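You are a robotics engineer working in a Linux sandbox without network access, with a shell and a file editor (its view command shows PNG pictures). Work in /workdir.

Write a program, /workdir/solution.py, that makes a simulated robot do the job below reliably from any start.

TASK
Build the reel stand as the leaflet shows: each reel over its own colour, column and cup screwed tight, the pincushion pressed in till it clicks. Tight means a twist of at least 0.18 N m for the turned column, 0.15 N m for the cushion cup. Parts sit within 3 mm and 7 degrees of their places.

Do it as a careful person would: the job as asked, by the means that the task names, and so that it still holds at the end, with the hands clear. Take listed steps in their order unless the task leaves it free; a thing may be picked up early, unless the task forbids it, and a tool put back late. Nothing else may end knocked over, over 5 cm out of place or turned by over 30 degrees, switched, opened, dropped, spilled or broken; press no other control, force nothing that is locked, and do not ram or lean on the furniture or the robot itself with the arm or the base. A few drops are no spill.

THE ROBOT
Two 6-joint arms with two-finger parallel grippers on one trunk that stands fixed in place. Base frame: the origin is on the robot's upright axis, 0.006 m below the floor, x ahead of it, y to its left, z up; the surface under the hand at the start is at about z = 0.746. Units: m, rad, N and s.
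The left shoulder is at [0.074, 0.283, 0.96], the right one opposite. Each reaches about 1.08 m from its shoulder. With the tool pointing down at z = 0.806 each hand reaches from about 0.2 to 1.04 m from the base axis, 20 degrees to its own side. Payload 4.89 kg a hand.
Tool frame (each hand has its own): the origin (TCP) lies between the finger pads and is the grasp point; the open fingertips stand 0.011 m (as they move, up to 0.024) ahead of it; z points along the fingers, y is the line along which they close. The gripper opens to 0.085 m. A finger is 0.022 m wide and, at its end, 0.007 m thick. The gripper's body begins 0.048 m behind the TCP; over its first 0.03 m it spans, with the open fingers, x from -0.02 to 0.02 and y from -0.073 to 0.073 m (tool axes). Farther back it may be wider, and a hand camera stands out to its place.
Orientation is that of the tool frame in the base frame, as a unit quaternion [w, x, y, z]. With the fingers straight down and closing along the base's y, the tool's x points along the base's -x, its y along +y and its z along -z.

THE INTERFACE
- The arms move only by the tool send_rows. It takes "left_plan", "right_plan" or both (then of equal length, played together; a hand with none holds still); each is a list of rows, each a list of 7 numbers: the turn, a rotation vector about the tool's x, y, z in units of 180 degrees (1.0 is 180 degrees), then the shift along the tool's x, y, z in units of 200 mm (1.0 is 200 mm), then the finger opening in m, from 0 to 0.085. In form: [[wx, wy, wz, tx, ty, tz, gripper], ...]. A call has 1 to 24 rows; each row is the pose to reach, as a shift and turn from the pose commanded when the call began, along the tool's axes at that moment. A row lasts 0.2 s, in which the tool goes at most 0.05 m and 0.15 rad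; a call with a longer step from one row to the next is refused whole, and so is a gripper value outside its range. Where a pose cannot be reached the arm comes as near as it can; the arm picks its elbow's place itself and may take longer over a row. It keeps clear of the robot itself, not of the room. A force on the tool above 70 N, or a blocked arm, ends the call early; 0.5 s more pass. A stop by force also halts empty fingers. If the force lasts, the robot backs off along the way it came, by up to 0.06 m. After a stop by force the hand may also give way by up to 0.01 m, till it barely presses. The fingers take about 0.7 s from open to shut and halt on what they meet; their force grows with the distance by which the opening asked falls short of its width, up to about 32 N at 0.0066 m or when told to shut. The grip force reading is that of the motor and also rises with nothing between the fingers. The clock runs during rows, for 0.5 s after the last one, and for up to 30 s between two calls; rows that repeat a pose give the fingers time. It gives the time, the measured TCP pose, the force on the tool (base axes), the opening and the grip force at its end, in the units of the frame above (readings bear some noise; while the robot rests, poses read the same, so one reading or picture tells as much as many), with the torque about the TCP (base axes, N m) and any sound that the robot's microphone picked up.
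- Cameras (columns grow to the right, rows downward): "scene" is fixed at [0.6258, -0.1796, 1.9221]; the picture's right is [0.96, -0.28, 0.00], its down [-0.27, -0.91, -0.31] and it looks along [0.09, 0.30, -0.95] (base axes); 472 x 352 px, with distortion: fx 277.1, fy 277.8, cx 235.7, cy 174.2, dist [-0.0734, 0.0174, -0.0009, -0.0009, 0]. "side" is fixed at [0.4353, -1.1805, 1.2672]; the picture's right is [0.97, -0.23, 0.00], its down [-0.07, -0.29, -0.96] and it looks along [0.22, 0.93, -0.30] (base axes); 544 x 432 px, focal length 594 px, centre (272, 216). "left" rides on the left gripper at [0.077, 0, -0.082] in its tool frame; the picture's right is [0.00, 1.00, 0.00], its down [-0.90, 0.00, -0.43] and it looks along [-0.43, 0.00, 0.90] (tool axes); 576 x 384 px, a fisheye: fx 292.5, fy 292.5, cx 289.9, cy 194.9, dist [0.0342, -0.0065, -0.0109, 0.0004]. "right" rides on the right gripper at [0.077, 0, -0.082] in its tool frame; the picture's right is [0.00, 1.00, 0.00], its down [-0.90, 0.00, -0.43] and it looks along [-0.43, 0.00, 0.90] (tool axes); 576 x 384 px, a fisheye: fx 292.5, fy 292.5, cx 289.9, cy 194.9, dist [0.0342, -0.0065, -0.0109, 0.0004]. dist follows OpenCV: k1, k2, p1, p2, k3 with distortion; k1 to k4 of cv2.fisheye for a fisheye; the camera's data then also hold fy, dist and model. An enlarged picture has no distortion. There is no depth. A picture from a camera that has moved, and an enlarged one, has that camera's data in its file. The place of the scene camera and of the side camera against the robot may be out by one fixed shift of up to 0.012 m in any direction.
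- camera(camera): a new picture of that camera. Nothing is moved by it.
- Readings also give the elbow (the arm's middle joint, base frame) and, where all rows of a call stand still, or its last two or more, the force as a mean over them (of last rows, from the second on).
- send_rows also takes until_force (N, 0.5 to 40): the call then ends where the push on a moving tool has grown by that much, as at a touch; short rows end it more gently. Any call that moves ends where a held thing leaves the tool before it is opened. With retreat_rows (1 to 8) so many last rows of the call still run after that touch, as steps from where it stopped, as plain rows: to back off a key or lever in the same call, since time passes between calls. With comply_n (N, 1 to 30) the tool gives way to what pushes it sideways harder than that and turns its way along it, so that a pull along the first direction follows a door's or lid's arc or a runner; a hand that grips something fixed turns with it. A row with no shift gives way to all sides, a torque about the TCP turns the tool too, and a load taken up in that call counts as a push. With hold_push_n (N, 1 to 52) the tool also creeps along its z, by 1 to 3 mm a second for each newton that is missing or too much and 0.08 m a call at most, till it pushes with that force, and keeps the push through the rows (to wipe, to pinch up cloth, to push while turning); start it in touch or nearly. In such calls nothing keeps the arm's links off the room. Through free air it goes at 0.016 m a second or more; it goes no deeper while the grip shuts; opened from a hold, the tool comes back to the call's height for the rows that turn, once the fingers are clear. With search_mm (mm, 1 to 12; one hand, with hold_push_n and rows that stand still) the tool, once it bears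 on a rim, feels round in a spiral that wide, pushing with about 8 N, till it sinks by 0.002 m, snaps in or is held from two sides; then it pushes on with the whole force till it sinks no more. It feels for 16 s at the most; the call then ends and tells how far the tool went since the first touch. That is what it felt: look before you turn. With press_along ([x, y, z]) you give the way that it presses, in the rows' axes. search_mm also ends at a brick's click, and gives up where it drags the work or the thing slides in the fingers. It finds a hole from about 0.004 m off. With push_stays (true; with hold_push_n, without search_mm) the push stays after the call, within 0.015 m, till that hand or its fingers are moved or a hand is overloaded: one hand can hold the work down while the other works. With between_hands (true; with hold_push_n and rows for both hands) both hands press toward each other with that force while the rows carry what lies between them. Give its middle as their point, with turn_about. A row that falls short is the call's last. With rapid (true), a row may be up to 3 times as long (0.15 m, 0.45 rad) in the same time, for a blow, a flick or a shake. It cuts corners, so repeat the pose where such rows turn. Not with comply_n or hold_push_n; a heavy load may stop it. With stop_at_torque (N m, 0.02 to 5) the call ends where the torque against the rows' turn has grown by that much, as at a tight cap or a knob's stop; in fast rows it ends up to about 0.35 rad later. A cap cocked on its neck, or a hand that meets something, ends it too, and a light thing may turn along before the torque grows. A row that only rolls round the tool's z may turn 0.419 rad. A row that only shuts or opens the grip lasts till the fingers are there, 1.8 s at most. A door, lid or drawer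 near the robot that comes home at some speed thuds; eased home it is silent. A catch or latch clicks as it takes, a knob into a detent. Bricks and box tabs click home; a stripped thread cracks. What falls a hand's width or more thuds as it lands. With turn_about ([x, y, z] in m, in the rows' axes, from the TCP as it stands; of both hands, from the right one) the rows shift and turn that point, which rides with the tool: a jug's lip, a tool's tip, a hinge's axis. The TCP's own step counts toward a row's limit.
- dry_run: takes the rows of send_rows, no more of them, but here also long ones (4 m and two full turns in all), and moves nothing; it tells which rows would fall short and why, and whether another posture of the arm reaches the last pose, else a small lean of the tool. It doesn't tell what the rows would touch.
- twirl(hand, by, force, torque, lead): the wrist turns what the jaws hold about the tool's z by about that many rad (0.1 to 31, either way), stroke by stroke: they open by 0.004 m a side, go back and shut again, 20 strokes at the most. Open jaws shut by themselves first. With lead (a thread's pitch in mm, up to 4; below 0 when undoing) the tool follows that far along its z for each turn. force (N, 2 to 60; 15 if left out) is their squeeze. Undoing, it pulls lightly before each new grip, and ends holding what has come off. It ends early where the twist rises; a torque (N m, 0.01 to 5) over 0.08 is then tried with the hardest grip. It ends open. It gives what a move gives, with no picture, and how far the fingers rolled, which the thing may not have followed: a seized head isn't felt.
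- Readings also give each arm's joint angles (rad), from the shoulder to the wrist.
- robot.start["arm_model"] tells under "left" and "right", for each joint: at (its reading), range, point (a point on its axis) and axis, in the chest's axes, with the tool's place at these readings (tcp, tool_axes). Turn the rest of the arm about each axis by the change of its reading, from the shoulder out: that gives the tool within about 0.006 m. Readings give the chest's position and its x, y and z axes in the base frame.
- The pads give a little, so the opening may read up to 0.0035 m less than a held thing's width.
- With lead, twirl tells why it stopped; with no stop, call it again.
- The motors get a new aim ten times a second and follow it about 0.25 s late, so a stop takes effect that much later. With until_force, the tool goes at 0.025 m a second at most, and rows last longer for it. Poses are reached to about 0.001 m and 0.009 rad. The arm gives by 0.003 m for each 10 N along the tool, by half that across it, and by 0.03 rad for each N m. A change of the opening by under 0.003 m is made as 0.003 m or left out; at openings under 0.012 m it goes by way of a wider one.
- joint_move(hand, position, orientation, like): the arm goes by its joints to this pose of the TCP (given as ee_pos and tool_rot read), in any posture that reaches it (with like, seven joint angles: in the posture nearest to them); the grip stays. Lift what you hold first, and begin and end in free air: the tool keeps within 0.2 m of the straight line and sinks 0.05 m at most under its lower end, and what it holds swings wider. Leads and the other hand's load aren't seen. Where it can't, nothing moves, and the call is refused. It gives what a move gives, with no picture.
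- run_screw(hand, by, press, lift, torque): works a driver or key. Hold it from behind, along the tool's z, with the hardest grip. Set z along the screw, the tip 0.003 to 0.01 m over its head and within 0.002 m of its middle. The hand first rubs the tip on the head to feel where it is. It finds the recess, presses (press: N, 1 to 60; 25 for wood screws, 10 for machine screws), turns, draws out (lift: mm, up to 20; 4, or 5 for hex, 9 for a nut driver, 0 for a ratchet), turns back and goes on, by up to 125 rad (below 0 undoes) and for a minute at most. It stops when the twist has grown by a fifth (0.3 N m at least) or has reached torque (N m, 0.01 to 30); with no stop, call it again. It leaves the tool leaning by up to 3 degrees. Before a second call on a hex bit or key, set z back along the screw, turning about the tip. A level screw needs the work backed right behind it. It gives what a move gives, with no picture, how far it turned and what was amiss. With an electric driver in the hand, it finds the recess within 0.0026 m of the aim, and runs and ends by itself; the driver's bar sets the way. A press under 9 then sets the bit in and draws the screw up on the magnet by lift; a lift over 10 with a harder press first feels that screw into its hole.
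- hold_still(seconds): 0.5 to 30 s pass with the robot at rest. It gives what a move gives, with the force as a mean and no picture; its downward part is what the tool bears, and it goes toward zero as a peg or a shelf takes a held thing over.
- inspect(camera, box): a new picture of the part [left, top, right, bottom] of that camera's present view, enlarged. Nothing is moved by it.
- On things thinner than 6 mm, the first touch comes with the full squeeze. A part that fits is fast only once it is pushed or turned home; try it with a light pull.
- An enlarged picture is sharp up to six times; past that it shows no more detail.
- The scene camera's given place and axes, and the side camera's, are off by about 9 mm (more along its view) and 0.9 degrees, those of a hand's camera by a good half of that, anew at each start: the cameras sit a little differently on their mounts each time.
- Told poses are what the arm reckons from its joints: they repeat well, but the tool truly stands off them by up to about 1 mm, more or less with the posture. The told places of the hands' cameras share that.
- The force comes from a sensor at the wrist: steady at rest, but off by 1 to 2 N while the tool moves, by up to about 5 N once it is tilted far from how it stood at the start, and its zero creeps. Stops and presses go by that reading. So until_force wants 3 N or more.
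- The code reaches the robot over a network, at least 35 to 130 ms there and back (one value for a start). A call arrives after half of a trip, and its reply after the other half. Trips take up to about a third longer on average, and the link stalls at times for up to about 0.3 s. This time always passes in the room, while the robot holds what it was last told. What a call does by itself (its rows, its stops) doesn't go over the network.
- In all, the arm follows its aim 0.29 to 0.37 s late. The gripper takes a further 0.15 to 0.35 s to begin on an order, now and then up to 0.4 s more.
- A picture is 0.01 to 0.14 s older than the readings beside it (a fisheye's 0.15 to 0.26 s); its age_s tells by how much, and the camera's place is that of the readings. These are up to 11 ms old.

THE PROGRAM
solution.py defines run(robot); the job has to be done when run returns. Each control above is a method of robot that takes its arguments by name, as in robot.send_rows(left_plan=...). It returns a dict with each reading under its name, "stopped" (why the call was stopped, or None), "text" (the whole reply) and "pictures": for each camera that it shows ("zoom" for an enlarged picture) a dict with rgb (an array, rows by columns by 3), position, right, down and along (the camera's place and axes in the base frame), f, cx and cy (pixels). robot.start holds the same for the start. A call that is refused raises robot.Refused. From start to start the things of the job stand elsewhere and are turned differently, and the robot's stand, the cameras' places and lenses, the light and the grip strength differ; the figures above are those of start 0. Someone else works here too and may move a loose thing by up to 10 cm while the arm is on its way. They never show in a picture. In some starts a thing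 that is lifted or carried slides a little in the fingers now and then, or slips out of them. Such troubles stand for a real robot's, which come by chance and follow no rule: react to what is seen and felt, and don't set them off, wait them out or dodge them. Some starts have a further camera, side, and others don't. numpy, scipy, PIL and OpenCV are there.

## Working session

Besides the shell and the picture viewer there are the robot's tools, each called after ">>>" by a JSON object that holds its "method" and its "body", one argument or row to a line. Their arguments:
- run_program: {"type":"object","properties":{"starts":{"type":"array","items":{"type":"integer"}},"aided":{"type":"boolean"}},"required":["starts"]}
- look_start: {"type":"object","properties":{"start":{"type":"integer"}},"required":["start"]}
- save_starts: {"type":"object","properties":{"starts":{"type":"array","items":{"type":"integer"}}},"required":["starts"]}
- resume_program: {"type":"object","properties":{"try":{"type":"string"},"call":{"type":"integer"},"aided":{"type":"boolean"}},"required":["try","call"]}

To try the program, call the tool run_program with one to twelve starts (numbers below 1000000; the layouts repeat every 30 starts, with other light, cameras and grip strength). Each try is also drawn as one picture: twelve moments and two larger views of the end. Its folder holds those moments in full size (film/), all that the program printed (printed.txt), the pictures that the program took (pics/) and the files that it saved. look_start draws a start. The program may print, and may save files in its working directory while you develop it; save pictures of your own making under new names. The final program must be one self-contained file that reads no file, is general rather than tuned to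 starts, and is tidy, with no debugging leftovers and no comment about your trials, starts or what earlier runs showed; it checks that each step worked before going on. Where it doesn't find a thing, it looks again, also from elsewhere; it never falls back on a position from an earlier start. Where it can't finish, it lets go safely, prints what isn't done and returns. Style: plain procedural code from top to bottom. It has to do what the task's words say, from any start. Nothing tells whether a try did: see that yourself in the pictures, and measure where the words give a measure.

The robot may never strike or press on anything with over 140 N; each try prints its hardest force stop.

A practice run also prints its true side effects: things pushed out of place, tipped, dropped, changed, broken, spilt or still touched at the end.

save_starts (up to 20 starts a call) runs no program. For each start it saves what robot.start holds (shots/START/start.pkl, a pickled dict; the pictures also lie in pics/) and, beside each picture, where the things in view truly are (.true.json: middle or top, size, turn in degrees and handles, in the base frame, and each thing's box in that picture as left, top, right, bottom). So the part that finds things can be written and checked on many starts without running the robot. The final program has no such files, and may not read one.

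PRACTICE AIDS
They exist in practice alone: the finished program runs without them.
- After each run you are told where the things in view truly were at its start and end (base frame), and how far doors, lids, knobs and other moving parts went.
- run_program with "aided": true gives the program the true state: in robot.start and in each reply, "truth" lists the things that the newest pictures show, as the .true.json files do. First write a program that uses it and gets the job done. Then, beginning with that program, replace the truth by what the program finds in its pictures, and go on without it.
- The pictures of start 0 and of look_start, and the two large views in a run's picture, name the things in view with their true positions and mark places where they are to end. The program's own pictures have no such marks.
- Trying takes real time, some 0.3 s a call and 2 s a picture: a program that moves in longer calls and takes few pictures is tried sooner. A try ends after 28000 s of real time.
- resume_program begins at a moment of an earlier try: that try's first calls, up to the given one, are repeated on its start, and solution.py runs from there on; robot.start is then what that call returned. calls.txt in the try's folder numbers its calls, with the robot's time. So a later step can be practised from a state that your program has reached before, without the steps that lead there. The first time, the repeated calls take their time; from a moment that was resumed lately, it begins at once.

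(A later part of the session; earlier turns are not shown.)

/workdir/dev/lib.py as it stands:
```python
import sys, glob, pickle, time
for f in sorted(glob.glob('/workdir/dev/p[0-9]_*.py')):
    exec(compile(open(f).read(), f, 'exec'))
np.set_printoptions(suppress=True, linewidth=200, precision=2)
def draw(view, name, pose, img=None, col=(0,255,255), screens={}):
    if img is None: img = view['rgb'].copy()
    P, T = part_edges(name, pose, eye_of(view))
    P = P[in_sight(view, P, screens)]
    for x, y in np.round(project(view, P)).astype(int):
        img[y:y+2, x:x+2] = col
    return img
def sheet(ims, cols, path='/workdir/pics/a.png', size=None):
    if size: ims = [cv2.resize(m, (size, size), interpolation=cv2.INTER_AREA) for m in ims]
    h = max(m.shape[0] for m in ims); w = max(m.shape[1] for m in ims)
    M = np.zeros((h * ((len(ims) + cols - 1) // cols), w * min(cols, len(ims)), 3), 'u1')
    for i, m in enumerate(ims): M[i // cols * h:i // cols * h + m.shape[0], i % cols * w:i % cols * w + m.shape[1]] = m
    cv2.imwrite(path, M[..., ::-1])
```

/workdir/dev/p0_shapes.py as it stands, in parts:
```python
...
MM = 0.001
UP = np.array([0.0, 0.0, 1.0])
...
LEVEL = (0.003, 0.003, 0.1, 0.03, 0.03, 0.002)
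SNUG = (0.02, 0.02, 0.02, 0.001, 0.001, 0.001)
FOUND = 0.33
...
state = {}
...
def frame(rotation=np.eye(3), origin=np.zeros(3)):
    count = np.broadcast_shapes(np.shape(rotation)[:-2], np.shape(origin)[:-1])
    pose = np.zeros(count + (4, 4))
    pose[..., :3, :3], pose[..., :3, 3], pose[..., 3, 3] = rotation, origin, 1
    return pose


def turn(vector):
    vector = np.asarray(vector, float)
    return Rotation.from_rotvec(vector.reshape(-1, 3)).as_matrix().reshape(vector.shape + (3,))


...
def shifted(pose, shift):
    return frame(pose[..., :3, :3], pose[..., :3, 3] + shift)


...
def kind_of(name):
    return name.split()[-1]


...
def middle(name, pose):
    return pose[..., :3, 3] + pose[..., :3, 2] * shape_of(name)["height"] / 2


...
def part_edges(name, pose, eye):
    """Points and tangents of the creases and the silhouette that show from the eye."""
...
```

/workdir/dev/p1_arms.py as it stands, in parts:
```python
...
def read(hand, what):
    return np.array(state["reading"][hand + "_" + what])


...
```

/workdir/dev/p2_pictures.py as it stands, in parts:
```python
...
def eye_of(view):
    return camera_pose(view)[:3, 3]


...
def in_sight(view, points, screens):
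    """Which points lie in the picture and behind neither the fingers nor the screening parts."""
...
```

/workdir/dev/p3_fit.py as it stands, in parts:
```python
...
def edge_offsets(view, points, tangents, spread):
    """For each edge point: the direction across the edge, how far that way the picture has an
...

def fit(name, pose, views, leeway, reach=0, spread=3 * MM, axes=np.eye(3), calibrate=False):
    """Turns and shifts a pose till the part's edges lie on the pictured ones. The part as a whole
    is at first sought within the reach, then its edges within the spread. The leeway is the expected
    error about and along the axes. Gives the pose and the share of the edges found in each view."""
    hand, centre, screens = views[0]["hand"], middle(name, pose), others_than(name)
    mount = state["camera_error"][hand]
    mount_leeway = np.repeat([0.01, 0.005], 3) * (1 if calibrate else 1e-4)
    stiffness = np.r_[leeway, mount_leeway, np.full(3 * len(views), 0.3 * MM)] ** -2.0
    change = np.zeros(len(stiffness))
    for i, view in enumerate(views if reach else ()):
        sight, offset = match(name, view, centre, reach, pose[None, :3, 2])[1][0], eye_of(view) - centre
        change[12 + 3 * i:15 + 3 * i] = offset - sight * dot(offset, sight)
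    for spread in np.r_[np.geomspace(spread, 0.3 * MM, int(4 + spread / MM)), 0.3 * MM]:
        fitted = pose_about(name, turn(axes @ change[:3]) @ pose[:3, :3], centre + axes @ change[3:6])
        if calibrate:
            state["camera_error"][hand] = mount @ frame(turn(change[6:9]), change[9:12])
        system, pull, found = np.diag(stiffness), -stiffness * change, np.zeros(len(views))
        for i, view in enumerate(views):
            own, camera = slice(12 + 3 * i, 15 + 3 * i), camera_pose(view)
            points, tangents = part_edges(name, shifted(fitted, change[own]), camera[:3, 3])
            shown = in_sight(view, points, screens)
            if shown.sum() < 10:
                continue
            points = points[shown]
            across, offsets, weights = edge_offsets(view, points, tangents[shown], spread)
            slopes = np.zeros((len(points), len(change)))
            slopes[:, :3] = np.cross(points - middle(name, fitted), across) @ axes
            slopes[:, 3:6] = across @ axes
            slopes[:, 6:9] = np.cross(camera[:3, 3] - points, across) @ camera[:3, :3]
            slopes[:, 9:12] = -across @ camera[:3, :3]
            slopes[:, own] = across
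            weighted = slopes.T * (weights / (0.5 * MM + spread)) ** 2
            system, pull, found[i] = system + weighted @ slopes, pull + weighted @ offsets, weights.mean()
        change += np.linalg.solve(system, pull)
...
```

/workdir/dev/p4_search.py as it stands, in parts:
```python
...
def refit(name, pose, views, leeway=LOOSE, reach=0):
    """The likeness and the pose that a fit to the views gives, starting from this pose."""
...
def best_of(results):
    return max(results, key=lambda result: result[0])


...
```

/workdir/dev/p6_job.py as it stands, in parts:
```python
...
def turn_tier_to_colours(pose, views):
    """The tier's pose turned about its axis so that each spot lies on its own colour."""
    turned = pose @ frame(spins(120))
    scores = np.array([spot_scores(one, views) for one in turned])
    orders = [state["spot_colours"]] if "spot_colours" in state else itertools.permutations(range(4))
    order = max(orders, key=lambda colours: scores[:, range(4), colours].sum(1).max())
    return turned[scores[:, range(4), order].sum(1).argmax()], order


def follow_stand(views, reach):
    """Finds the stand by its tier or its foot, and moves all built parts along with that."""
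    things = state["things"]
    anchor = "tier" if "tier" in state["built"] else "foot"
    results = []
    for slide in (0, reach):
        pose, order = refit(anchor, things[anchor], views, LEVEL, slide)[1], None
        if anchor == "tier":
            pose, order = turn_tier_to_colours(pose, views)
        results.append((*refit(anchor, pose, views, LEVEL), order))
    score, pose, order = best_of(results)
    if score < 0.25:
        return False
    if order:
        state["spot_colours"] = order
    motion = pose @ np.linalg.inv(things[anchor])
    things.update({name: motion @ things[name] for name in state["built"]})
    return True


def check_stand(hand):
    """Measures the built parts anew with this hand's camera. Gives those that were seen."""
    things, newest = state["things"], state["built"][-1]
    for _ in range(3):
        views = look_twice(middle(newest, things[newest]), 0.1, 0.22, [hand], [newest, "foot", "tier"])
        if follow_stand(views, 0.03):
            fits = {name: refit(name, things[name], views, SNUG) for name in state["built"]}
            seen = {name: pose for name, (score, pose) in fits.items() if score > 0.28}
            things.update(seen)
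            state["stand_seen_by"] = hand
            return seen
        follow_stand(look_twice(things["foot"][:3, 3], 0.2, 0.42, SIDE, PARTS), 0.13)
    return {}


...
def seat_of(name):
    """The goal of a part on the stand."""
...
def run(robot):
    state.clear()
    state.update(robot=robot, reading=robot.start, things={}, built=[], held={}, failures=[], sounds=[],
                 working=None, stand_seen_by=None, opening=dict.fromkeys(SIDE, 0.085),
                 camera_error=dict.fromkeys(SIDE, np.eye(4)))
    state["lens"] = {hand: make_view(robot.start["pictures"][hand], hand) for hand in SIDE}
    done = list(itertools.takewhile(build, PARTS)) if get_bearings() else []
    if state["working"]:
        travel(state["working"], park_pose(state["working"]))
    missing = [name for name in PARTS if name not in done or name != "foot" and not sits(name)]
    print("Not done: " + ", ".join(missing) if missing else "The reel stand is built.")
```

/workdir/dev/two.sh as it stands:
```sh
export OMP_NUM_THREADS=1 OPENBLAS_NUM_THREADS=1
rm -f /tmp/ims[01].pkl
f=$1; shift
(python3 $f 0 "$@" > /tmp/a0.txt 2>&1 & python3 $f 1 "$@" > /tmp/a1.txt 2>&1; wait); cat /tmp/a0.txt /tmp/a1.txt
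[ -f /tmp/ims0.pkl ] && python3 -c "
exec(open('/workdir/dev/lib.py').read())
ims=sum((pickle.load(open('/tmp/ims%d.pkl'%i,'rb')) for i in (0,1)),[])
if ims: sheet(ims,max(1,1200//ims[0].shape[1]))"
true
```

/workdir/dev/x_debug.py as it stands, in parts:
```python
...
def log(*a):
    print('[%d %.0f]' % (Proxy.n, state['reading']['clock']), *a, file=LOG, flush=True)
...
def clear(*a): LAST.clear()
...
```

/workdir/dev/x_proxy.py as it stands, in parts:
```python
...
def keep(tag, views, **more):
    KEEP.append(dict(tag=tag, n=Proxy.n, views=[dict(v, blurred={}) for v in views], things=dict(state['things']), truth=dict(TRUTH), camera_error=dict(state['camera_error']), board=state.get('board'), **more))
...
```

```bash
cd /workdir && awk '/BUILD dish/{p=1} p' runs/018_start120/log.txt | grep -v "send_ 7.* o 0.0[0-9]*  $" | cut -c1-220; echo; grep -E "stand|NOTE|twirl|move col" runs/018_start8/log.txt | cut -c1-200 | head -60
```

```text
[661 1450] BUILD dish
[665 1458] examine dish left 0.66 at [601. 433. 755.] err [-0.2 -0.1 -0.1] tilt 0.2/0
[665 1458] move dish left pitch 0 lean 0 pad [-0. -5.] to [753.2  57.4 883.2] T0 entry 0.014
[669 1467]   reach True ['0.80'] [ 1.  -0.6  0.2]
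[673 1472]   hold True 0.72 0.72 0.72 o 0.0558 moved [-0.3  0.4  0.3] 0.1 at [601. 432. 774.] err [-0.3  0.3 -0.8] tilt 0.1/0
[676 1477]   hold True 0.77 0.77 0.77 o 0.0558 moved [-0.1 -0.2  0.1] 0.1 at [754.  58. 918.] err [-0.4 -0.5 -1.1] tilt 0.0/0
[678 1482]       send_ 7 p [754.1  57.1 905.3] F [0.3 1.1 1.3] o 0.0558 STOP touch
[678 1482]   lower True [ 0.2 -0.3 -0.4]
[684 1491] stand left 00 00 47 30 15 27 20 06 64 37 48 68 54 dish off [-0.2 -0.2 -0.5] at [754.  57. 890.] err [ 0.5 -0.1 -0.4] tilt 0.1/0 moved [ 0.7 -0.6  0.4]
[684 1491] BUILD cup
[688 1500] examine cup left 0.62 at [693. 456. 777.] err [-0.3  0.2 -0.4] tilt 0.1/0
[688 1500] move cup left pitch 0 lean 0 pad [-0. -7.] to [753.8  57.  888.7] T0 entry 0.009000000000000001
[692 1511]   reach True ['0.70'] [ 0.5  0.1 -0. ]
[696 1516]   hold True 0.69 0.69 0.69 o 0.0422 moved [ 0.1 -0.2  0.7] 0.0 at [693. 456. 795.] err [-0.3 -0.3 -0.5] tilt 0.1/0
[699 1521]   hold True 0.72 0.72 0.41 o 0.0422 moved [-0.3  0.1  0.1] 0.2 at [755.  57. 930.] err [ 0.7 -0.2 -1.3] tilt 0.3/0
[701 1525]       send_ 7 p [754.3  57.3 935.7] F [0.3 2.  1.4] o 0.0422 STOP touch
[701 1525]   lower True [0.3 0.3 1.9]
[707 1534] stand left 00 00 47 17 16 13 39 06 66 35 47 67 48 59 cup off [ 0.4 -0.2  2.1] at [754.  57. 909.] err [-0.1  0.3 -1.3] tilt 0.4/0 moved [-0.2  0.5 -0.1]
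[710 1542]   reach True ['0.77'] [ 0.6 -0.1  0.1]
[711 1610]       twirl 31 1.1 0.07 p [753.8  56.9 932.8] F [0.8 0.8 0.2] o 0.0615  fingers rolled: 18.326 | strokes: 7
[717 1619] stand left 00 00 53 22 17 12 23 07 59 44 55 66 53 49 cup off [0.  0.3 0.2] at [753.  57. 907.] err [-0.5  0.2 -0.4] tilt 0.1/0 moved [-0.6 -0.4 -0.1]
[720 1629]   reach True ['0.78'] [ 0.4 -0.   0.2]
[721 1643]       twirl 31 1.1 0.07 p [753.8  57.1 935.2] F [ 1.2  1.4 -0.2] o 0.0619 STOP fingers rolled: 0.332 | strokes: 2 | stopped: the twist at the wrist rose to the torque asked for
[722 1657]       twirl 0.5 1.1 0.22 p [754.   57.  935.6] F [0.4 0.2 0.4] o 0.0615 STOP fingers rolled: 0.14 | strokes: 2 | stopped: the twist at the wrist rose to the torque asked for
[728 1668] stand left 00 00 49 18 17 16 05 10 54 50 55 65 49 48 cup off [-0.1  0.3 -0.3] at [754.  57. 906.] err [-0.4  0.5 -0.7] tilt 0.2/0 moved [0.4 0.5 0.1]
[728 1668] BUILD pincushion
[732 1675] examine pincushion left 0.54 at [637. 185. 769.] err [ 0.3 -0.4  0.3] tilt 68.6/69
[732 1675] move pincushion left pitch 10 lean 59 pad [ 0. -6.] to [753.6  57.4 915.3] T0 entry 0.01
[736 1685]   reach True ['0.67'] [-0.   0.4  0.8]
[740 1691]   hold True 0.60 0.60 0.48 o 0.0459 moved [-0.7 -0.2  1.8] 1.1 at [638. 185. 789.] err [ 0.5  0.5 -0.5] tilt 67.5/69
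[743 1696]   hold True 0.70 0.70 0.63 o 0.0459 moved [-0.1  0.2  0.5] 0.7 at [754.  57. 958.] err [-0.2 -0.1 -0.8] tilt 0.9/2
[745 1700]       send_ 7 p [756.   56.  952.5] F [ 1.5  1.8 -1.6] o 0.0459 STOP heard: snap | touch
[745 1700]   lower True [-0.5 -0.1 -1. ]
[751 1710] stand left 00 00 48 14 16 22 39 07 67 35 47 67 48 11 58 pincushion off [ 0.1 -0.5 -1. ] at [754.  57. 932.] err [-0.3  0.1 -0.7] tilt 0.4/0 moved [ 0.2 -0.4  0. ]

[68 171] stand left 61 foot off  at [436. -12. 791.] err [0.2 0.  0.6] tilt 0.3/0 moved [ 0.5 -0.5  0.3]
[91 214] stand left 58 63 washer off [ 0.5 -0.2 -0.5] at [437. -12. 781.] err [0.6 0.  0.1] tilt 0.1/0 moved [-0.   0.1  0. ]
[115 261] stand left 00 00 47 tier off [ 0.8 -0.5 -1.2] at [436. -12. 800.] err [ 0.1 -0.3 -0.2] tilt 0.3/0 moved [-0.3 -0.   0.8]
[119 268] move column left pitch 60 lean 31 pad [ 0. -3.] to [436.  -12.3 813.8] T0 entry 0.012
[122 275] NOTE movefail column
[130 288] stand left 00 00 48 tier off [ 0.9 -0.5 -1.2] at [436. -12. 800.] err [-0.1 -0.2 -0.3] tilt 0.3/0 moved [-0.2  0.2 -0.1]
[134 294] move column left pitch 50 lean 41 pad [-0. -3.] to [435.8 -12.1 813.7] T0 entry 0.012
[152 327] stand left 00 00 52 56 column off [0.2 0.1 3.3] at [436. -12. 857.] err [ 0.  -0.3  0.4] tilt 0.2/0 moved [ 0.2 -0.4  0.4]
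[156 403]       twirl 31 1.1 0.07 p [436.  -12.  868.4] F [ 0.4  0.  -0.2] o 0.0406  fingers rolled: 18.5 | strokes: 7
[162 412] stand left 00 00 51 57 column off [0.4 0.2 0.5] at [436. -12. 855.] err [ 0.4 -0.   0.5] tilt 0.3/0 moved [-0.2  0.2 -0.1]
[166 434]       twirl 31 1.1 0.07 p [436.3 -12.1 869.8] F [ 0.3 -0.5  0. ] o 0.0406 STOP fingers rolled: 0.14 | strokes: 2 | stopped: the twist at the wrist rose to the torque asked for
[167 446]       twirl 0.5 1.1 0.25 p [436.2 -12.2 869.9] F [-0.1 -0.3  0.5] o 0.0398 STOP fingers rolled: 0.122 | strokes: 2 | stopped: the twist at the wrist rose to the torque asked for
[173 455] stand left 00 00 51 49 column off [ 0.3  0.2 -0.2] at [436. -12. 854.] err [ 0.2 -0.1 -0.1] tilt 0.3/0 moved [ 0.3 -0.2  0.1]
[196 496] stand left 00 00 55 61 46 first pin off [-0.1  0.3 -0.1] at [462.  33. 816.] err [0.6 0.1 0.6] tilt 0.3/0 moved [ 0.   0.3 -0.3]
[201 509] stand right 00 00 55 54 36 first pin off [-0.2  0.3  0.1] at [461.  33. 815.] err [0.5 0.  0. ] tilt 0.1/0 moved [-0.4  0.2 -0.6]
[224 549] stand right 00 00 48 56 35 51 second pin off [-0.1  0.1 -0.3] at [391.  14. 815.] err [-0.5 -0.4 -0.4] tilt 0.1/0 moved [-0.5 -0.1 -0.1]
[246 588] stand right 00 00 56 50 35 50 52 third pin off [ 0.   0.1 -0.2] at [410. -57. 815.] err [ 0.2 -0.1 -0.2] tilt 0.1/0 moved [ 0.4 -0.2 -0.1]
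[268 626] stand right 00 00 50 54 35 54 58 50 fourth pin off [ 0.4 -0.3 -0.4] at [481. -38. 815.] err [ 0.1 -0.2 -0.4] tilt 0.1/0 moved [-0.1  0.1  0.1]
[291 672] stand right 00 00 51 56 36 59 53 11 58 blue reel off [-0.2  0.3  0. ] at [481. -38. 817.] err [-0.1  0.1 -1.4] tilt 0.1/0 moved [-0. -0. -0.]
[313 715] stand right 00 00 38 54 05 24 03 00 24 17 green reel off [ 1.2 -0.2 -1.4] at [415. -60. 815.] err [ 5.3 -2.6 -2.7] tilt 0.5/0 moved [-0.6 -0.2 -0.3]
[313 715] NOTE notonstand green reel
[317 722] NOTE unseen green reel
[325 738] NOTE seek green reel True
[348 794] stand right 00 00 49 49 32 62 26 06 52 65 green reel off [-1.6  1.9 -0.3] at [410. -56. 816.] err [ 0.1  0.2 -1.6] tilt 0.3/0 moved [ 0.6  0.3 -0. ]
[370 838] stand right 00 00 52 55 36 17 12 00 16 67 44 yellow reel off [ 0.4 -0.1  0.1] at [391.  13. 817.] err [-0.  -0.5 -1. ] tilt 0.2/0 moved [-0.3  0.1  0.3]
[392 882] stand right 00 00 39 54 01 02 11 12 19 22 32 13 red reel off [ 0.2 -0.  -1.1] at [465.  31. 816.] err [ 4.2 -2.4 -2.3] tilt 0.1/0 moved [ 0.4  0.2 -0. ]
[392 882] NOTE notonstand red reel
[396 890] NOTE unseen red reel
[404 911] NOTE seek red reel True
[427 970] stand right 00 00 46 60 18 47 30 11 49 63 54 26 red reel off [-3.1  3.5 -1.1] at [458.  37. 816.] err [-3.9  2.6 -2.2] tilt 0.6/0 moved [ 0.2 -0.   0. ]
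[427 970] NOTE notonstand red reel
[450 1025] stand right 00 00 54 52 02 14 06 15 68 57 50 06 red reel off [4.9 0.7 2.6] at [466.  34. 819.] err [ 4.1 -7.4  3.4] tilt 0.9/0 moved [-0.4  0.1 -0. ]
[450 1025] NOTE notonstand red reel
[472 1069] stand right 00 00 41 57 03 01 01 08 16 30 22 06 red reel off [ 0.   0.  -2.9] at [465.  30. 814.] err [ 5.1 -2.6 -2.1] tilt 0.1/0 moved [ 0.3 -0.1 -0.1]
[472 1069] NOTE notonstand red reel
[476 1076] NOTE unseen red reel
[484 1093] NOTE seek red reel True
[506 1135] stand right 00 00 56 51 02 13 11 15 70 68 44 60 red reel off [ 2.5 -0.8 -2.6] at [464.  32. 814.] err [-1.2  0.9 -1.8] tilt 1.4/0 moved [-0.2  0.1 -0. ]
[511 1147] stand left 00 00 54 62 01 02 02 02 56 49 49 62 red reel off [ 6.1 -2.5 -2.3] at [464.  31. 815.] err [-0.7  0.5 -0.7] tilt 1.5/0 moved [ 0.7 -0.4  0.8]
[534 1188] stand left 00 00 45 25 02 07 03 01 58 57 54 78 63 dish off [ 0.  -0.1 -0.5] at [436. -12. 886.] err [ 0.3  0.1 -0.2] tilt 0.1/0 moved [ 0.1 -0.1  0.3]
[557 1231] stand left 00 00 39 21 04 15 01 01 24 39 26 32 56 53 cup off [-0.1 -0.1  2.5] at [436. -12. 905.] err [ 0.3 -0.   0.3] tilt 0.1/0 moved [ 0.  -0.1  0. ]
[561 1308]       twirl 31 1.1 0.07 p [435.8 -11.5 928.5] F [0.1 0.1 0.1] o 0.0616  fingers rolled: 18.5 | strokes: 7
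[567 1317] stand left 00 00 45 30 02 02 00 02 08 18 16 79 59 65 cup off [ 0.1  0.3 -0.2] at [436. -12. 903.] err [ 0.4 -0.5 -0.2] tilt 0.2/0 moved [-0.5  0.5 -0.1]
[571 1340]       twirl 31 1.1 0.07 p [436.4 -11.9 931.4] F [ 0.4 -0.3  0.2] o 0.062 STOP fingers rolled: 0.157 | strokes: 2 | stopped: the twist at the wrist rose to the torque asked for
[572 1353]       twirl 0.5 1.1 0.22 p [436.3 -11.9 931.6] F [ 0.4 -0.2  0.2] o 0.062 STOP fingers rolled: 0.14 | strokes: 2 | stopped: the twist at the wrist rose to the torque asked for
[578 1362] stand left 00 00 54 19 03 05 00 05 67 62 49 33 56 56 cup off [-0.2  0.2 -0.6] at [436. -12. 903.] err [ 0.2 -0.8  0.7] tilt 0.4/0 moved [ 0.3 -0.5  0.3]
[583 1375] stand right 00 00 48 24 01 02 03 03 26 15 14 66 65 60 cup off [-0.2 -0.1 -0.5] at [436. -12. 902.] err [ 0.1 -0.6 -0.5] tilt 0.1/0 moved [-0.6  0.6 -1.3]
[606 1417] stand right 00 00 49 16 01 05 02 04 26 22 18 67 61 17 62 pincushion off [-0.3  0.2  0.6] at [436. -11. 929.] err [-0.1 -0.3 -1.8] tilt 0.5/0 moved [ 0.  -0.2  0. ]
[616 1439] stand right 00 00 58 18 01 03 05 02 61 73 51 28 61 17 59 pincushion off [-0.1 -0.3 -0.1] at [436. -12. 929.] err [ 0.3 -0.7 -0.3] tilt 0.7/0 moved [0.2 0.1 0.2]
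```

View /workdir/runs/018_start8/film.png

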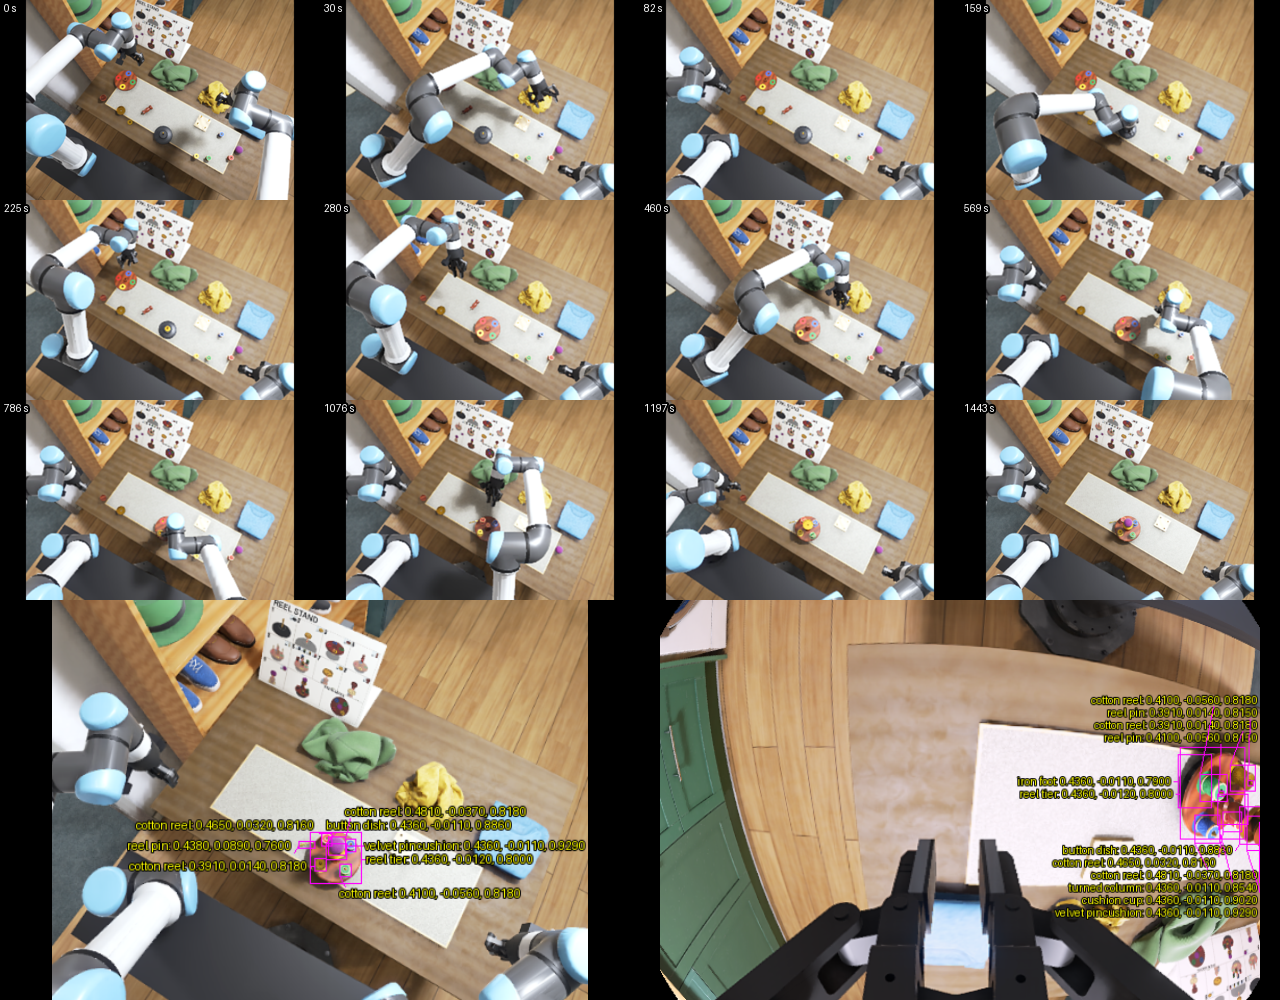

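```bash
cd /workdir && grep -E "^\[(11[5-9]|12[0-9]|13[0-4]|60[0-9]|61[0-9]) " runs/018_start8/log.txt | cut -c1-220; python3 - <<'E'
import pickle
K=pickle.load(open('/workdir/runs/018_start8/keep.pkl','rb'))
print(len(K)); k=K[-1]
for n,t in k['truth'].items(): print(n,t[0])
for k in K:
    if k['n']<140 and 'column' in k['truth']: print(k['n'],k['truth']['column'][0]['centre'],end='; ')
E
```

```text
[115 261] stand left 00 00 47 tier off [ 0.8 -0.5 -1.2] at [436. -12. 800.] err [ 0.1 -0.3 -0.2] tilt 0.3/0 moved [-0.3 -0.   0.8]
[115 261] BUILD column
[119 268] examine column left 0.66 at [481. 158. 768.] err [-0.  -0.3 -0.5] tilt 91.3/91
[119 268] move column left pitch 60 lean 31 pad [ 0. -3.] to [436.  -12.3 813.8] T0 entry 0.012
[122 275]   reach False ['0.05'] [-23.7  11.9  42.8]
[122 275] NOTE movefail column
[126 280] stock missing [] new colu[ 1 13]T91
[130 288] stand left 00 00 48 tier off [ 0.9 -0.5 -1.2] at [436. -12. 800.] err [-0.1 -0.2 -0.3] tilt 0.3/0 moved [-0.2  0.2 -0.1]
[134 294] examine column left 0.57 at [532. 133. 768.] err [ 0.4 -0.1  0.2] tilt 90.9/91
[134 294] move column left pitch 50 lean 41 pad [-0. -3.] to [435.8 -12.1 813.7] T0 entry 0.012
[600 1407]       send_ 7 p [436.9 -10.7 948.8] F [0.7 0.2 1.5] o 0.0452 STOP touch
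[600 1407]   lower True [0.  0.6 0.3]
[606 1417] stand right 00 00 49 16 01 05 02 04 26 22 18 67 61 17 62 pincushion off [-0.3  0.2  0.6] at [436. -11. 929.] err [-0.1 -0.3 -1.8] tilt 0.5/0 moved [ 0.  -0.2  0. ]
[609 1426]       send_ 5 p [435.9 -11.4 971.7] F [0.3 0.  1.2] o 0.0195 STOP touch
[610 1429]       send_ 15 p [436.5 -10.8 970.7] F [-0.6 -1.2 15.8] o 0.0199  
[611 1432]       send_ 25 p [436.1 -11.1 969.6] F [-3.3 -2.9 25.6] o 0.0207  heard: snap
[616 1439] stand right 00 00 58 18 01 03 05 02 61 73 51 28 61 17 59 pincushion off [-0.1 -0.3 -0.1] at [436. -12. 929.] err [ 0.3 -0.7 -0.3] tilt 0.7/0 moved [0.2 0.1 0.2]
205
column {'name': 'turned column', 'centre': [0.436, -0.011, 0.854], 'size': [0.028, 0.028, 0.08], 'yaw': -83.0, 'tilt': 0, 'foot_top_z': [0.814, 0.894]}
pin {'name': 'reel pin', 'centre': [0.438, 0.089, 0.76], 'size': [0.013, 0.013, 0.054], 'yaw': -141.0, 'tilt': 95, 'foot_top_z': [0.748, 0.771]}
pincushion {'name': 'velvet pincushion', 'centre': [0.436, -0.011, 0.929], 'size': [0.046, 0.044, 0.036], 'yaw': -29.0, 'tilt': 0, 'foot_top_z': [0.912, 0.947]}
foot {'name': 'iron foot', 'centre': [0.436, -0.011, 0.79], 'size': [0.112, 0.112, 0.071], 'yaw': -100.0, 'tilt': 0, 'foot_top_z': [0.755, 0.826]}
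washer {'name': 'brass washer', 'centre': [0.437, -0.012, 0.781], 'size': [0.034, 0.034, 0.009], 'yaw': 18.0, 'tilt': 0, 'foot_top_z': [0.777, 0.786]}
top {'name': 'folded blue top', 'centre': [0.734, -0.474, 0.784], 'size': [0.203, 0.204, 0.026], 'yaw': -92.0, 'tilt': 0, 'foot_top_z': [0.771, 0.796]}
cup {'name': 'cushion cup', 'centre': [0.436, -0.011, 0.902], 'size': [0.042, 0.042, 0.036], 'yaw': -62.0, 'tilt': 0, 'foot_top_z': [0.884, 0.92]}
dish {'name': 'button dish', 'centre': [0.436, -0.011, 0.886], 'size': [0.056, 0.056, 0.013], 'yaw': 161.0, 'tilt': 0, 'foot_top_z': [0.879, 0.892]}
tier {'name': 'reel tier', 'centre': [0.436, -0.012, 0.8], 'size': [0.151, 0.151, 0.028], 'yaw': -165.0, 'tilt': 0, 'foot_top_z': [0.786, 0.814]}
reel {'name': 'cotton reel', 'centre': [0.465, 0.032, 0.816], 'size': [0.03, 0.03, 0.034], 'yaw': -25.0, 'tilt': 0, 'foot_top_z': [0.799, 0.833]}
hat {'name': 'felt hat', 'centre': [0.794, 0.782, 1.11], 'size': [0.282, 0.282, 0.091], 'yaw': -2.0, 'tilt': 0, 'foot_top_z': [1.065, 1.156]}
shorts {'name': 'green shorts', 'centre': [0.784, 0.105, 0.777], 'corners': [[0.88, 0.225, 0.761], [0.724, 0.261, 0.788], [0.722, 0.014, 0.76], [0.876, -0.02, 0.754]], 'top_z': 0.84, 'own_corners': [[0.83, 0.063, 0.746], [0.816, 0.174, 0.746], [0.84, 0.189, 0.77], [0.873, 0.058, 0.749]], 'lies_open': 0.2, 'neck': [0.797, 0.19, 0.79]}
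board {'name': 'grey work board', 'centre': [0.511, -0.001, 0.756], 'size': [0.84, 0.27, 0.022], 'yaw': -93.0, 'tilt': 0, 'foot_top_z': [0.745, 0.767]}
trainer {'name': 'right trainer', 'centre': [0.703, 0.798, 0.791], 'size': [0.088, 0.25, 0.092], 'yaw': -5.0, 'tilt': 0, 'foot_top_z': [0.745, 0.837]}
5 [0.482, 0.161, 0.768]; 7 [0.482, 0.161, 0.768]; 9 [0.482, 0.161, 0.768]; 11 [0.482, 0.161, 0.768]; 13 [0.482, 0.161, 0.768]; 15 [0.482, 0.161, 0.768]; 17 [0.482, 0.161, 0.768]; 19 [0.482, 0.161, 0.768]; 21 [0.482, 0.161, 0.768]; 23 [0.482, 0.161, 0.768]; 26 [0.482, 0.161, 0.768]; 28 [0.482, 0.161, 0.768]; 30 [0.482, 0.161, 0.768]; 32 [0.482, 0.161, 0.768]; 34 [0.482, 0.161, 0.768]; 37 [0.482, 0.161, 0.768]; 39 [0.482, 0.161, 0.768]; 41 [0.482, 0.161, 0.768]; 43 [0.482, 0.161, 0.768]; 45 [0.482, 0.161, 0.768]; 47 [0.482, 0.161, 0.768]; 49 [0.482, 0.161, 0.768]; 52 [0.482, 0.161, 0.768]; 57 [0.481, 0.158, 0.768]; 60 [0.481, 0.158, 0.768]; 66 [0.481, 0.158, 0.768]; 68 [0.481, 0.158, 0.768]; 70 [0.481, 0.158, 0.768]; 72 [0.481, 0.158, 0.768]; 75 [0.481, 0.158, 0.768]; 80 [0.481, 0.158, 0.768]; 83 [0.481, 0.158, 0.768]; 89 [0.481, 0.158, 0.768]; 91 [0.481, 0.158, 0.768]; 93 [0.481, 0.158, 0.768]; 95 [0.481, 0.158, 0.768]; 98 [0.481, 0.158, 0.768]; 103 [0.481, 0.158, 0.768]; 106 [0.481, 0.158, 0.768]; 113 [0.481, 0.158, 0.768]; 115 [0.481, 0.158, 0.768]; 117 [0.481, 0.158, 0.768]; 119 [0.481, 0.158, 0.768]; 122 [0.532, 0.133, 0.768]; 124 [0.532, 0.133, 0.768]; 126 [0.532, 0.133, 0.768]; 128 [0.532, 0.133, 0.768]; 130 [0.532, 0.133, 0.768]; 132 [0.532, 0.133, 0.768]; 134 [0.532, 0.133, 0.768]; 136 [0.532, 0.133, 0.768]; 
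```

```bash
cd /workdir && python3 - <<'E'
p='dev/p3_fit.py'; s=open(p).read()
old=s[s.index('def fit('):s.index('    mount = state')]
new='''def visible_edges(parts, view):
    """Points and tangents of these parts' edges that nothing hides in the view."""
    edges = []
    for name, pose in parts.items():
        points, tangents = part_edges(name, pose, eye_of(view))
        screens = state["things"] | parts
        del screens[name]
        edges.append(np.hstack([points, tangents])[in_sight(view, points, screens)])
    return np.hsplit(np.vstack(edges), 2)


def fit(name, pose, views, leeway, reach=0, spread=3 * MM, axes=np.eye(3), calibrate=False, riders=()):
    """Turns and shifts a pose till the edges of the part, and of the parts riding on it, lie on the
    pictured ones. The part as a whole is at first sought within the reach, then its edges within
    the spread. The leeway is the expected error about and along the axes. Gives the pose and the
    share of the edges found in each view."""
    hand, centre = views[0]["hand"], middle(name, pose)
    body = {rider: np.linalg.inv(state["things"][name]) @ state["things"][rider] for rider in riders}
    body[name] = np.eye(4)
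'''
s=s.replace(old,new)
old=s[s.index('            points, tangents = part_edges(name, shifted'):s.index('            slopes = np.zeros')]
new='''            points, tangents = visible_edges({part: shifted(fitted, change[own]) @ body[part] for part in body}, view)
            if len(points) < 10:
                continue
            across, offsets, weights = edge_offsets(view, points, tangents, spread)
'''
s=s.replace(old,new); open(p,'w').write(s)

p='dev/p6_job.py'; s=open(p).read()
old=s[s.index('def follow_stand('):s.index('def check_stand(')]
new='''def follow_stand(views, reach):
    """Finds the stand as a whole, which may have been shifted or turned. Tells whether it was seen."""
    things, order = state["things"], None
    anchor = "tier" if "tier" in state["built"] else "foot"
    guesses = [things[anchor], refit(anchor, things[anchor], views, LEVEL, reach)[1]]
    if anchor == "tier":
        pose, order = turn_tier_to_colours(best_of(refit(anchor, guess, views, LEVEL) for guess in guesses)[1], views)
        guesses += [pose @ frame(turn(angle * UP)) for angle in (-0.1, 0, 0.1)]
    fits = [fit(anchor, guess, views, LEVEL, riders=state["built"]) for guess in guesses if views]
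    score, pose = best_of([(0, None)] + [(found.mean(), fitted) for fitted, found in fits])
    if score > FOUND:
        state["spot_colours"] = order
        motion = pose @ np.linalg.inv(things[anchor])
        things.update({name: motion @ things[name] for name in state["built"]})
    return score > FOUND


'''
s=s.replace(old,new)
s=s.replace('''orders = [state["spot_colours"]] if "spot_colours" in state else''','''orders = [state["spot_colours"]] if state["spot_colours"] else''')
s=s.replace("working=None, stand_seen_by=None,","working=None, stand_seen_by=None, spot_colours=None,")
open(p,'w').write(s)
E
cat >> dev/lib.py <<'E'
def load_keep(run):
    K = pickle.load(open('/workdir/runs/%s/keep.pkl' % run, 'rb'))
    return K
def view_of(k):
    return dict(k['view'], rgb=cv2.imdecode(k['view']['rgb'], 1), blurred={})
def restore(k):
    state.clear(); state['spot_colours'] = None; state.update({a: (b.copy() if hasattr(b, 'copy') else b) for a, b in k['state'].items()})
def terr(k, name, pose):
    t = min(k['truth'][kind_of(name)], key=lambda t: np.linalg.norm(middle(name, pose) - t['centre']))
    return (middle(name, pose) - t['centre']) * 1e3
def calls_of(run, word):
    return [int(l[1:].split()[0]) for l in open('/workdir/runs/%s/log.txt' % run) if l.split('] ', 1)[-1].strip().startswith(word)]
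E
cat > /tmp/u1.py <<'E'
exec(open('/workdir/dev/lib.py').read())
run=['018_start120','018_start8'][int(sys.argv[1])]
K=load_keep(run); first=True; cur=None
_fit=fit; R=[]
def fit(*a,**k):
    r=_fit(*a,**k)
    if k.get('riders'): R.append(r[1].mean())
    return r
for n in calls_of(run,'stand'):
    i=[j for j,k in enumerate(K) if k['n']==n][0]
    restore(K[i]); views=[view_of(K[i-1]),view_of(K[i])]
    T=state['things']
    if cur: 
        new=[b for b in state['built'] if b not in cur]
        T.update({a:b for a,b in cur.items() if a in state['built']})
        for b in new: T[b]=seat_of(b)[1]
    t=time.time(); R.clear(); ok=follow_stand(views,0.03); t=time.time()-t
    nw=state['built'][-1]; sc,p=refit(nw,T[nw],views,SNUG)
    if sc>0.28: T[nw]=p
    fs=[_fit(b,T[b],views,SNUG,spread=MM)[1].max() for b in state['built']]
    print(n,ok,'%.1fs'%t,' '.join('%02.0f'%(100*r) for r in R),'|',' '.join('%02.0f'%(100*r) for r in fs),nw,'%.2f'%sc,terr(K[i],nw,T[nw]).round(1))
    cur={b:T[b] for b in state['built']}
E
bash dev/two.sh /tmp/u1.py
```

```text
87 True 0.3s 64 64 | 66 63 washer 0.54 [ 0.7 -0.5 -0. ]
110 True 1.3s 45 45 68 69 46 | 64 00 73 tier 0.49 [-0.2 -0.2 -0.2]
134 True 1.4s 60 60 60 60 60 | 00 00 74 57 column 0.46 [ 0.5 -0.1 -1. ]
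144 True 1.5s 62 62 42 62 62 | 00 00 75 54 column 0.45 [ 0.2  0.1 -0.1]
155 True 1.5s 64 64 45 64 64 | 00 00 73 54 column 0.45 [ 0.2  0.3 -0.4]
178 True 1.7s 67 67 67 67 67 | 00 00 77 63 65 first pin 0.38 [-0.2 -0.2  0.5]
201 True 2.0s 62 62 62 62 40 | 00 00 71 59 66 65 second pin 0.43 [-0.3 -0.3  0.4]
223 True 2.0s 62 62 62 62 34 | 00 00 68 56 59 79 60 third pin 0.47 [-0.4  0.2  0.9]
228 True 2.0s 66 66 66 66 39 | 00 00 76 60 70 71 61 third pin 0.52 [ 0.2 -0.1  0.6]
252 True 2.3s 66 66 33 66 66 | 00 00 72 62 64 77 75 60 fourth pin 0.50 [ 0.  -0.9  0.3]
275 True 2.3s 64 64 34 64 64 | 00 00 71 63 43 77 84 70 75 blue reel 0.60 [ 0.7 -0.7 -1.2]
297 True 2.7s 65 65 30 65 65 | 00 00 72 64 47 79 77 51 75 74 green reel 0.61 [ 0.3 -0.4 -1. ]
311 True 2.7s 67 67 67 42 30 | 00 00 77 66 40 78 70 46 56 70 green reel 0.63 [ 0.2 -0.2 -1. ]
355 True 2.7s 68 68 68 40 29 | 00 00 76 63 45 74 78 45 64 73 green reel 0.65 [ 0.1 -0.  -0.4]
377 True 2.8s 60 60 60 59 29 | 00 00 68 63 31 66 43 39 64 70 61 yellow reel 0.48 [ 0.3 -0.5 -0.9]
433 True 2.6s 66 66 66 42 29 | 00 00 76 62 43 74 77 48 68 74 green reel 0.65 [ 0.4 -0.1 -1. ]
455 True 2.6s 58 58 33 58 58 | 00 00 68 63 29 65 43 41 62 72 59 yellow reel 0.48 [ 0.6  0.1 -0.9]
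477 True 3.1s 63 63 63 36 26 | 00 00 67 61 43 47 57 50 68 80 65 79 red reel 0.69 [ 0.1  0.1 -1. ]
533 True 2.8s 62 62 30 62 62 | 00 00 70 64 35 76 47 40 72 73 64 yellow reel 0.52 [ 0.7 -0.1 -1.1]
555 True 3.1s 58 58 26 37 58 | 00 00 65 61 43 47 44 37 66 68 57 75 red reel 0.67 [ 0.1 -0.1 -0.6]
599 True 2.6s 61 61 32 61 61 | 00 00 69 64 00 64 42 38 72 71 57 yellow reel 0.48 [ 0.4  0.  -1.1]
621 True 2.8s 57 57 26 36 57 | 00 00 66 64 44 45 43 38 70 74 62 78 red reel 0.69 [ 0.4 -0.1 -1. ]
638 True 2.7s 56 56 27 34 56 | 00 00 64 60 43 49 41 43 77 62 60 yellow reel 0.47 [ 0.3 -0.  -0.6]
661 True 3.1s 54 54 54 54 28 | 00 00 68 58 37 43 39 48 70 61 52 68 red reel 0.63 [ 0.1 -0.7 -0.6]
684 True 3.0s 56 55 55 56 30 | 00 00 64 39 36 57 40 38 63 63 56 71 64 dish 0.53 [ 0.5 -0.1 -0.3]
707 True 3.3s 54 54 54 54 30 | 00 00 64 39 42 22 37 36 65 61 55 70 67 70 cup 0.58 [-0.1  0.2 -1.6]
717 True 3.3s 56 56 56 56 33 | 00 00 64 46 31 32 35 31 71 58 53 69 66 62 cup 0.48 [-0.5  0.1 -0.5]
728 True 3.3s 55 55 55 55 35 | 00 00 65 50 34 44 21 31 71 55 58 65 74 67 cup 0.46 [-0.4  0.5 -0.7]
751 True 3.3s 55 55 55 55 31 | 00 00 65 37 38 33 38 34 67 62 56 69 67 68 66 pincushion 0.56 [-0.3  0.1 -0.5]
68 True 0.3s 69 69 | 70 foot 0.60 [0.2 0.  0.6]
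91 True 0.4s 64 64 | 65 73 washer 0.62 [0.6 0.1 0.3]
115 True 1.4s 48 48 49 72 72 | 61 00 76 tier 0.45 [ 0.1 -0.3 -0.2]
130 True 1.4s 69 69 47 69 69 | 48 00 78 tier 0.47 [-0.1 -0.2 -0.3]
152 True 1.5s 62 62 42 62 62 | 00 00 73 62 column 0.55 [-0.1 -0.5 -0.4]
162 True 1.5s 61 61 41 61 61 | 00 00 72 61 column 0.56 [ 0.3 -0.   0.3]
173 True 1.4s 70 70 70 70 48 | 00 00 78 60 column 0.48 [ 0.2 -0.2 -0.2]
196 True 1.7s 70 70 45 70 70 | 00 00 78 66 63 first pin 0.46 [0.6 0.1 0.7]
201 True 1.6s 66 66 40 66 66 | 00 00 74 61 63 first pin 0.37 [0.4 0.  0.1]
224 True 1.6s 64 64 38 64 64 | 00 00 71 62 87 57 second pin 0.49 [-0.5 -0.4 -0.1]
246 True 2.0s 63 63 36 63 63 | 00 00 74 56 61 60 60 third pin 0.53 [ 0.2 -0.1  0. ]
268 True 2.2s 62 62 31 62 62 | 00 00 69 61 61 66 72 66 fourth pin 0.49 [ 0.  -0.2 -0.1]
291 True 2.5s 62 62 30 62 62 | 00 00 70 57 63 70 70 33 67 blue reel 0.57 [-0.1  0.  -1.2]
313 True 2.7s 60 60 60 40 29 | 00 00 70 57 58 55 40 38 60 69 green reel 0.64 [ 0.1 -0.5 -1.1]
348 True 2.5s 59 59 32 59 59 | 00 00 70 60 71 78 47 38 70 68 green reel 0.63 [ 0.2 -0.1 -1.5]
370 True 2.7s 59 59 31 59 59 | 00 00 70 58 59 44 44 00 70 75 53 yellow reel 0.42 [-0.2 -0.5 -0.9]
392 True 3.1s 56 56 23 29 56 | 00 00 64 56 40 50 61 39 70 75 60 62 red reel 0.59 [-0.4 -0.1 -1. ]
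427 True 3.1s 56 56 26 56 56 | 00 00 65 61 47 53 63 38 69 69 60 67 red reel 0.62 [-0.3  0.1 -1.1]
450 True 3.0s 50 50 50 50 24 | 00 00 63 54 21 44 56 34 75 81 54 18 red reel 0.17 [-0.8 -6.8  0.8]
472 True 3.0s 54 54 25 30 54 | 00 00 68 59 09 48 62 39 71 76 62 66 red reel 0.61 [ 0.1 -0.1 -0.9]
506 True 3.2s 50 50 50 50 24 | 00 00 65 51 08 42 43 38 75 77 55 12 red reel 0.25 [-5.1  2.  -1. ]
511 True 3.1s 55 55 55 32 27 | 00 00 73 66 14 54 42 37 71 71 60 78 red reel 0.68 [-0.6  0.3 -0.1]
534 True 3.0s 60 60 60 60 32 | 00 00 68 52 24 53 48 36 66 72 57 85 76 dish 0.62 [ 0.3  0.  -0.2]
557 True 3.4s 58 58 58 42 31 | 00 00 69 39 24 51 39 23 65 71 59 84 79 70 cup 0.52 [ 0.4 -0.2 -0.1]
567 True 3.4s 60 60 60 35 32 | 00 00 70 69 18 63 40 37 77 73 51 81 73 76 cup 0.64 [ 0.4 -0.5 -0.2]
578 True 3.3s 62 62 38 62 62 | 00 00 70 68 50 40 35 41 68 71 55 86 80 70 cup 0.55 [ 0.2 -0.8  0.7]
583 True 3.2s 60 60 60 60 34 | 00 00 68 50 05 21 42 34 74 73 42 70 86 64 cup 0.58 [ 0.2 -0.6 -0.5]
606 True 3.4s 62 62 62 62 35 | 00 00 69 48 04 35 40 31 79 78 56 70 77 85 73 pincushion 0.60 [-0.1 -0.4 -1.7]
616 True 3.4s 61 61 61 60 34 | 00 00 69 48 04 37 42 30 77 78 53 70 76 77 68 pincushion 0.58 [ 0.3 -0.7 -0.4]
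```

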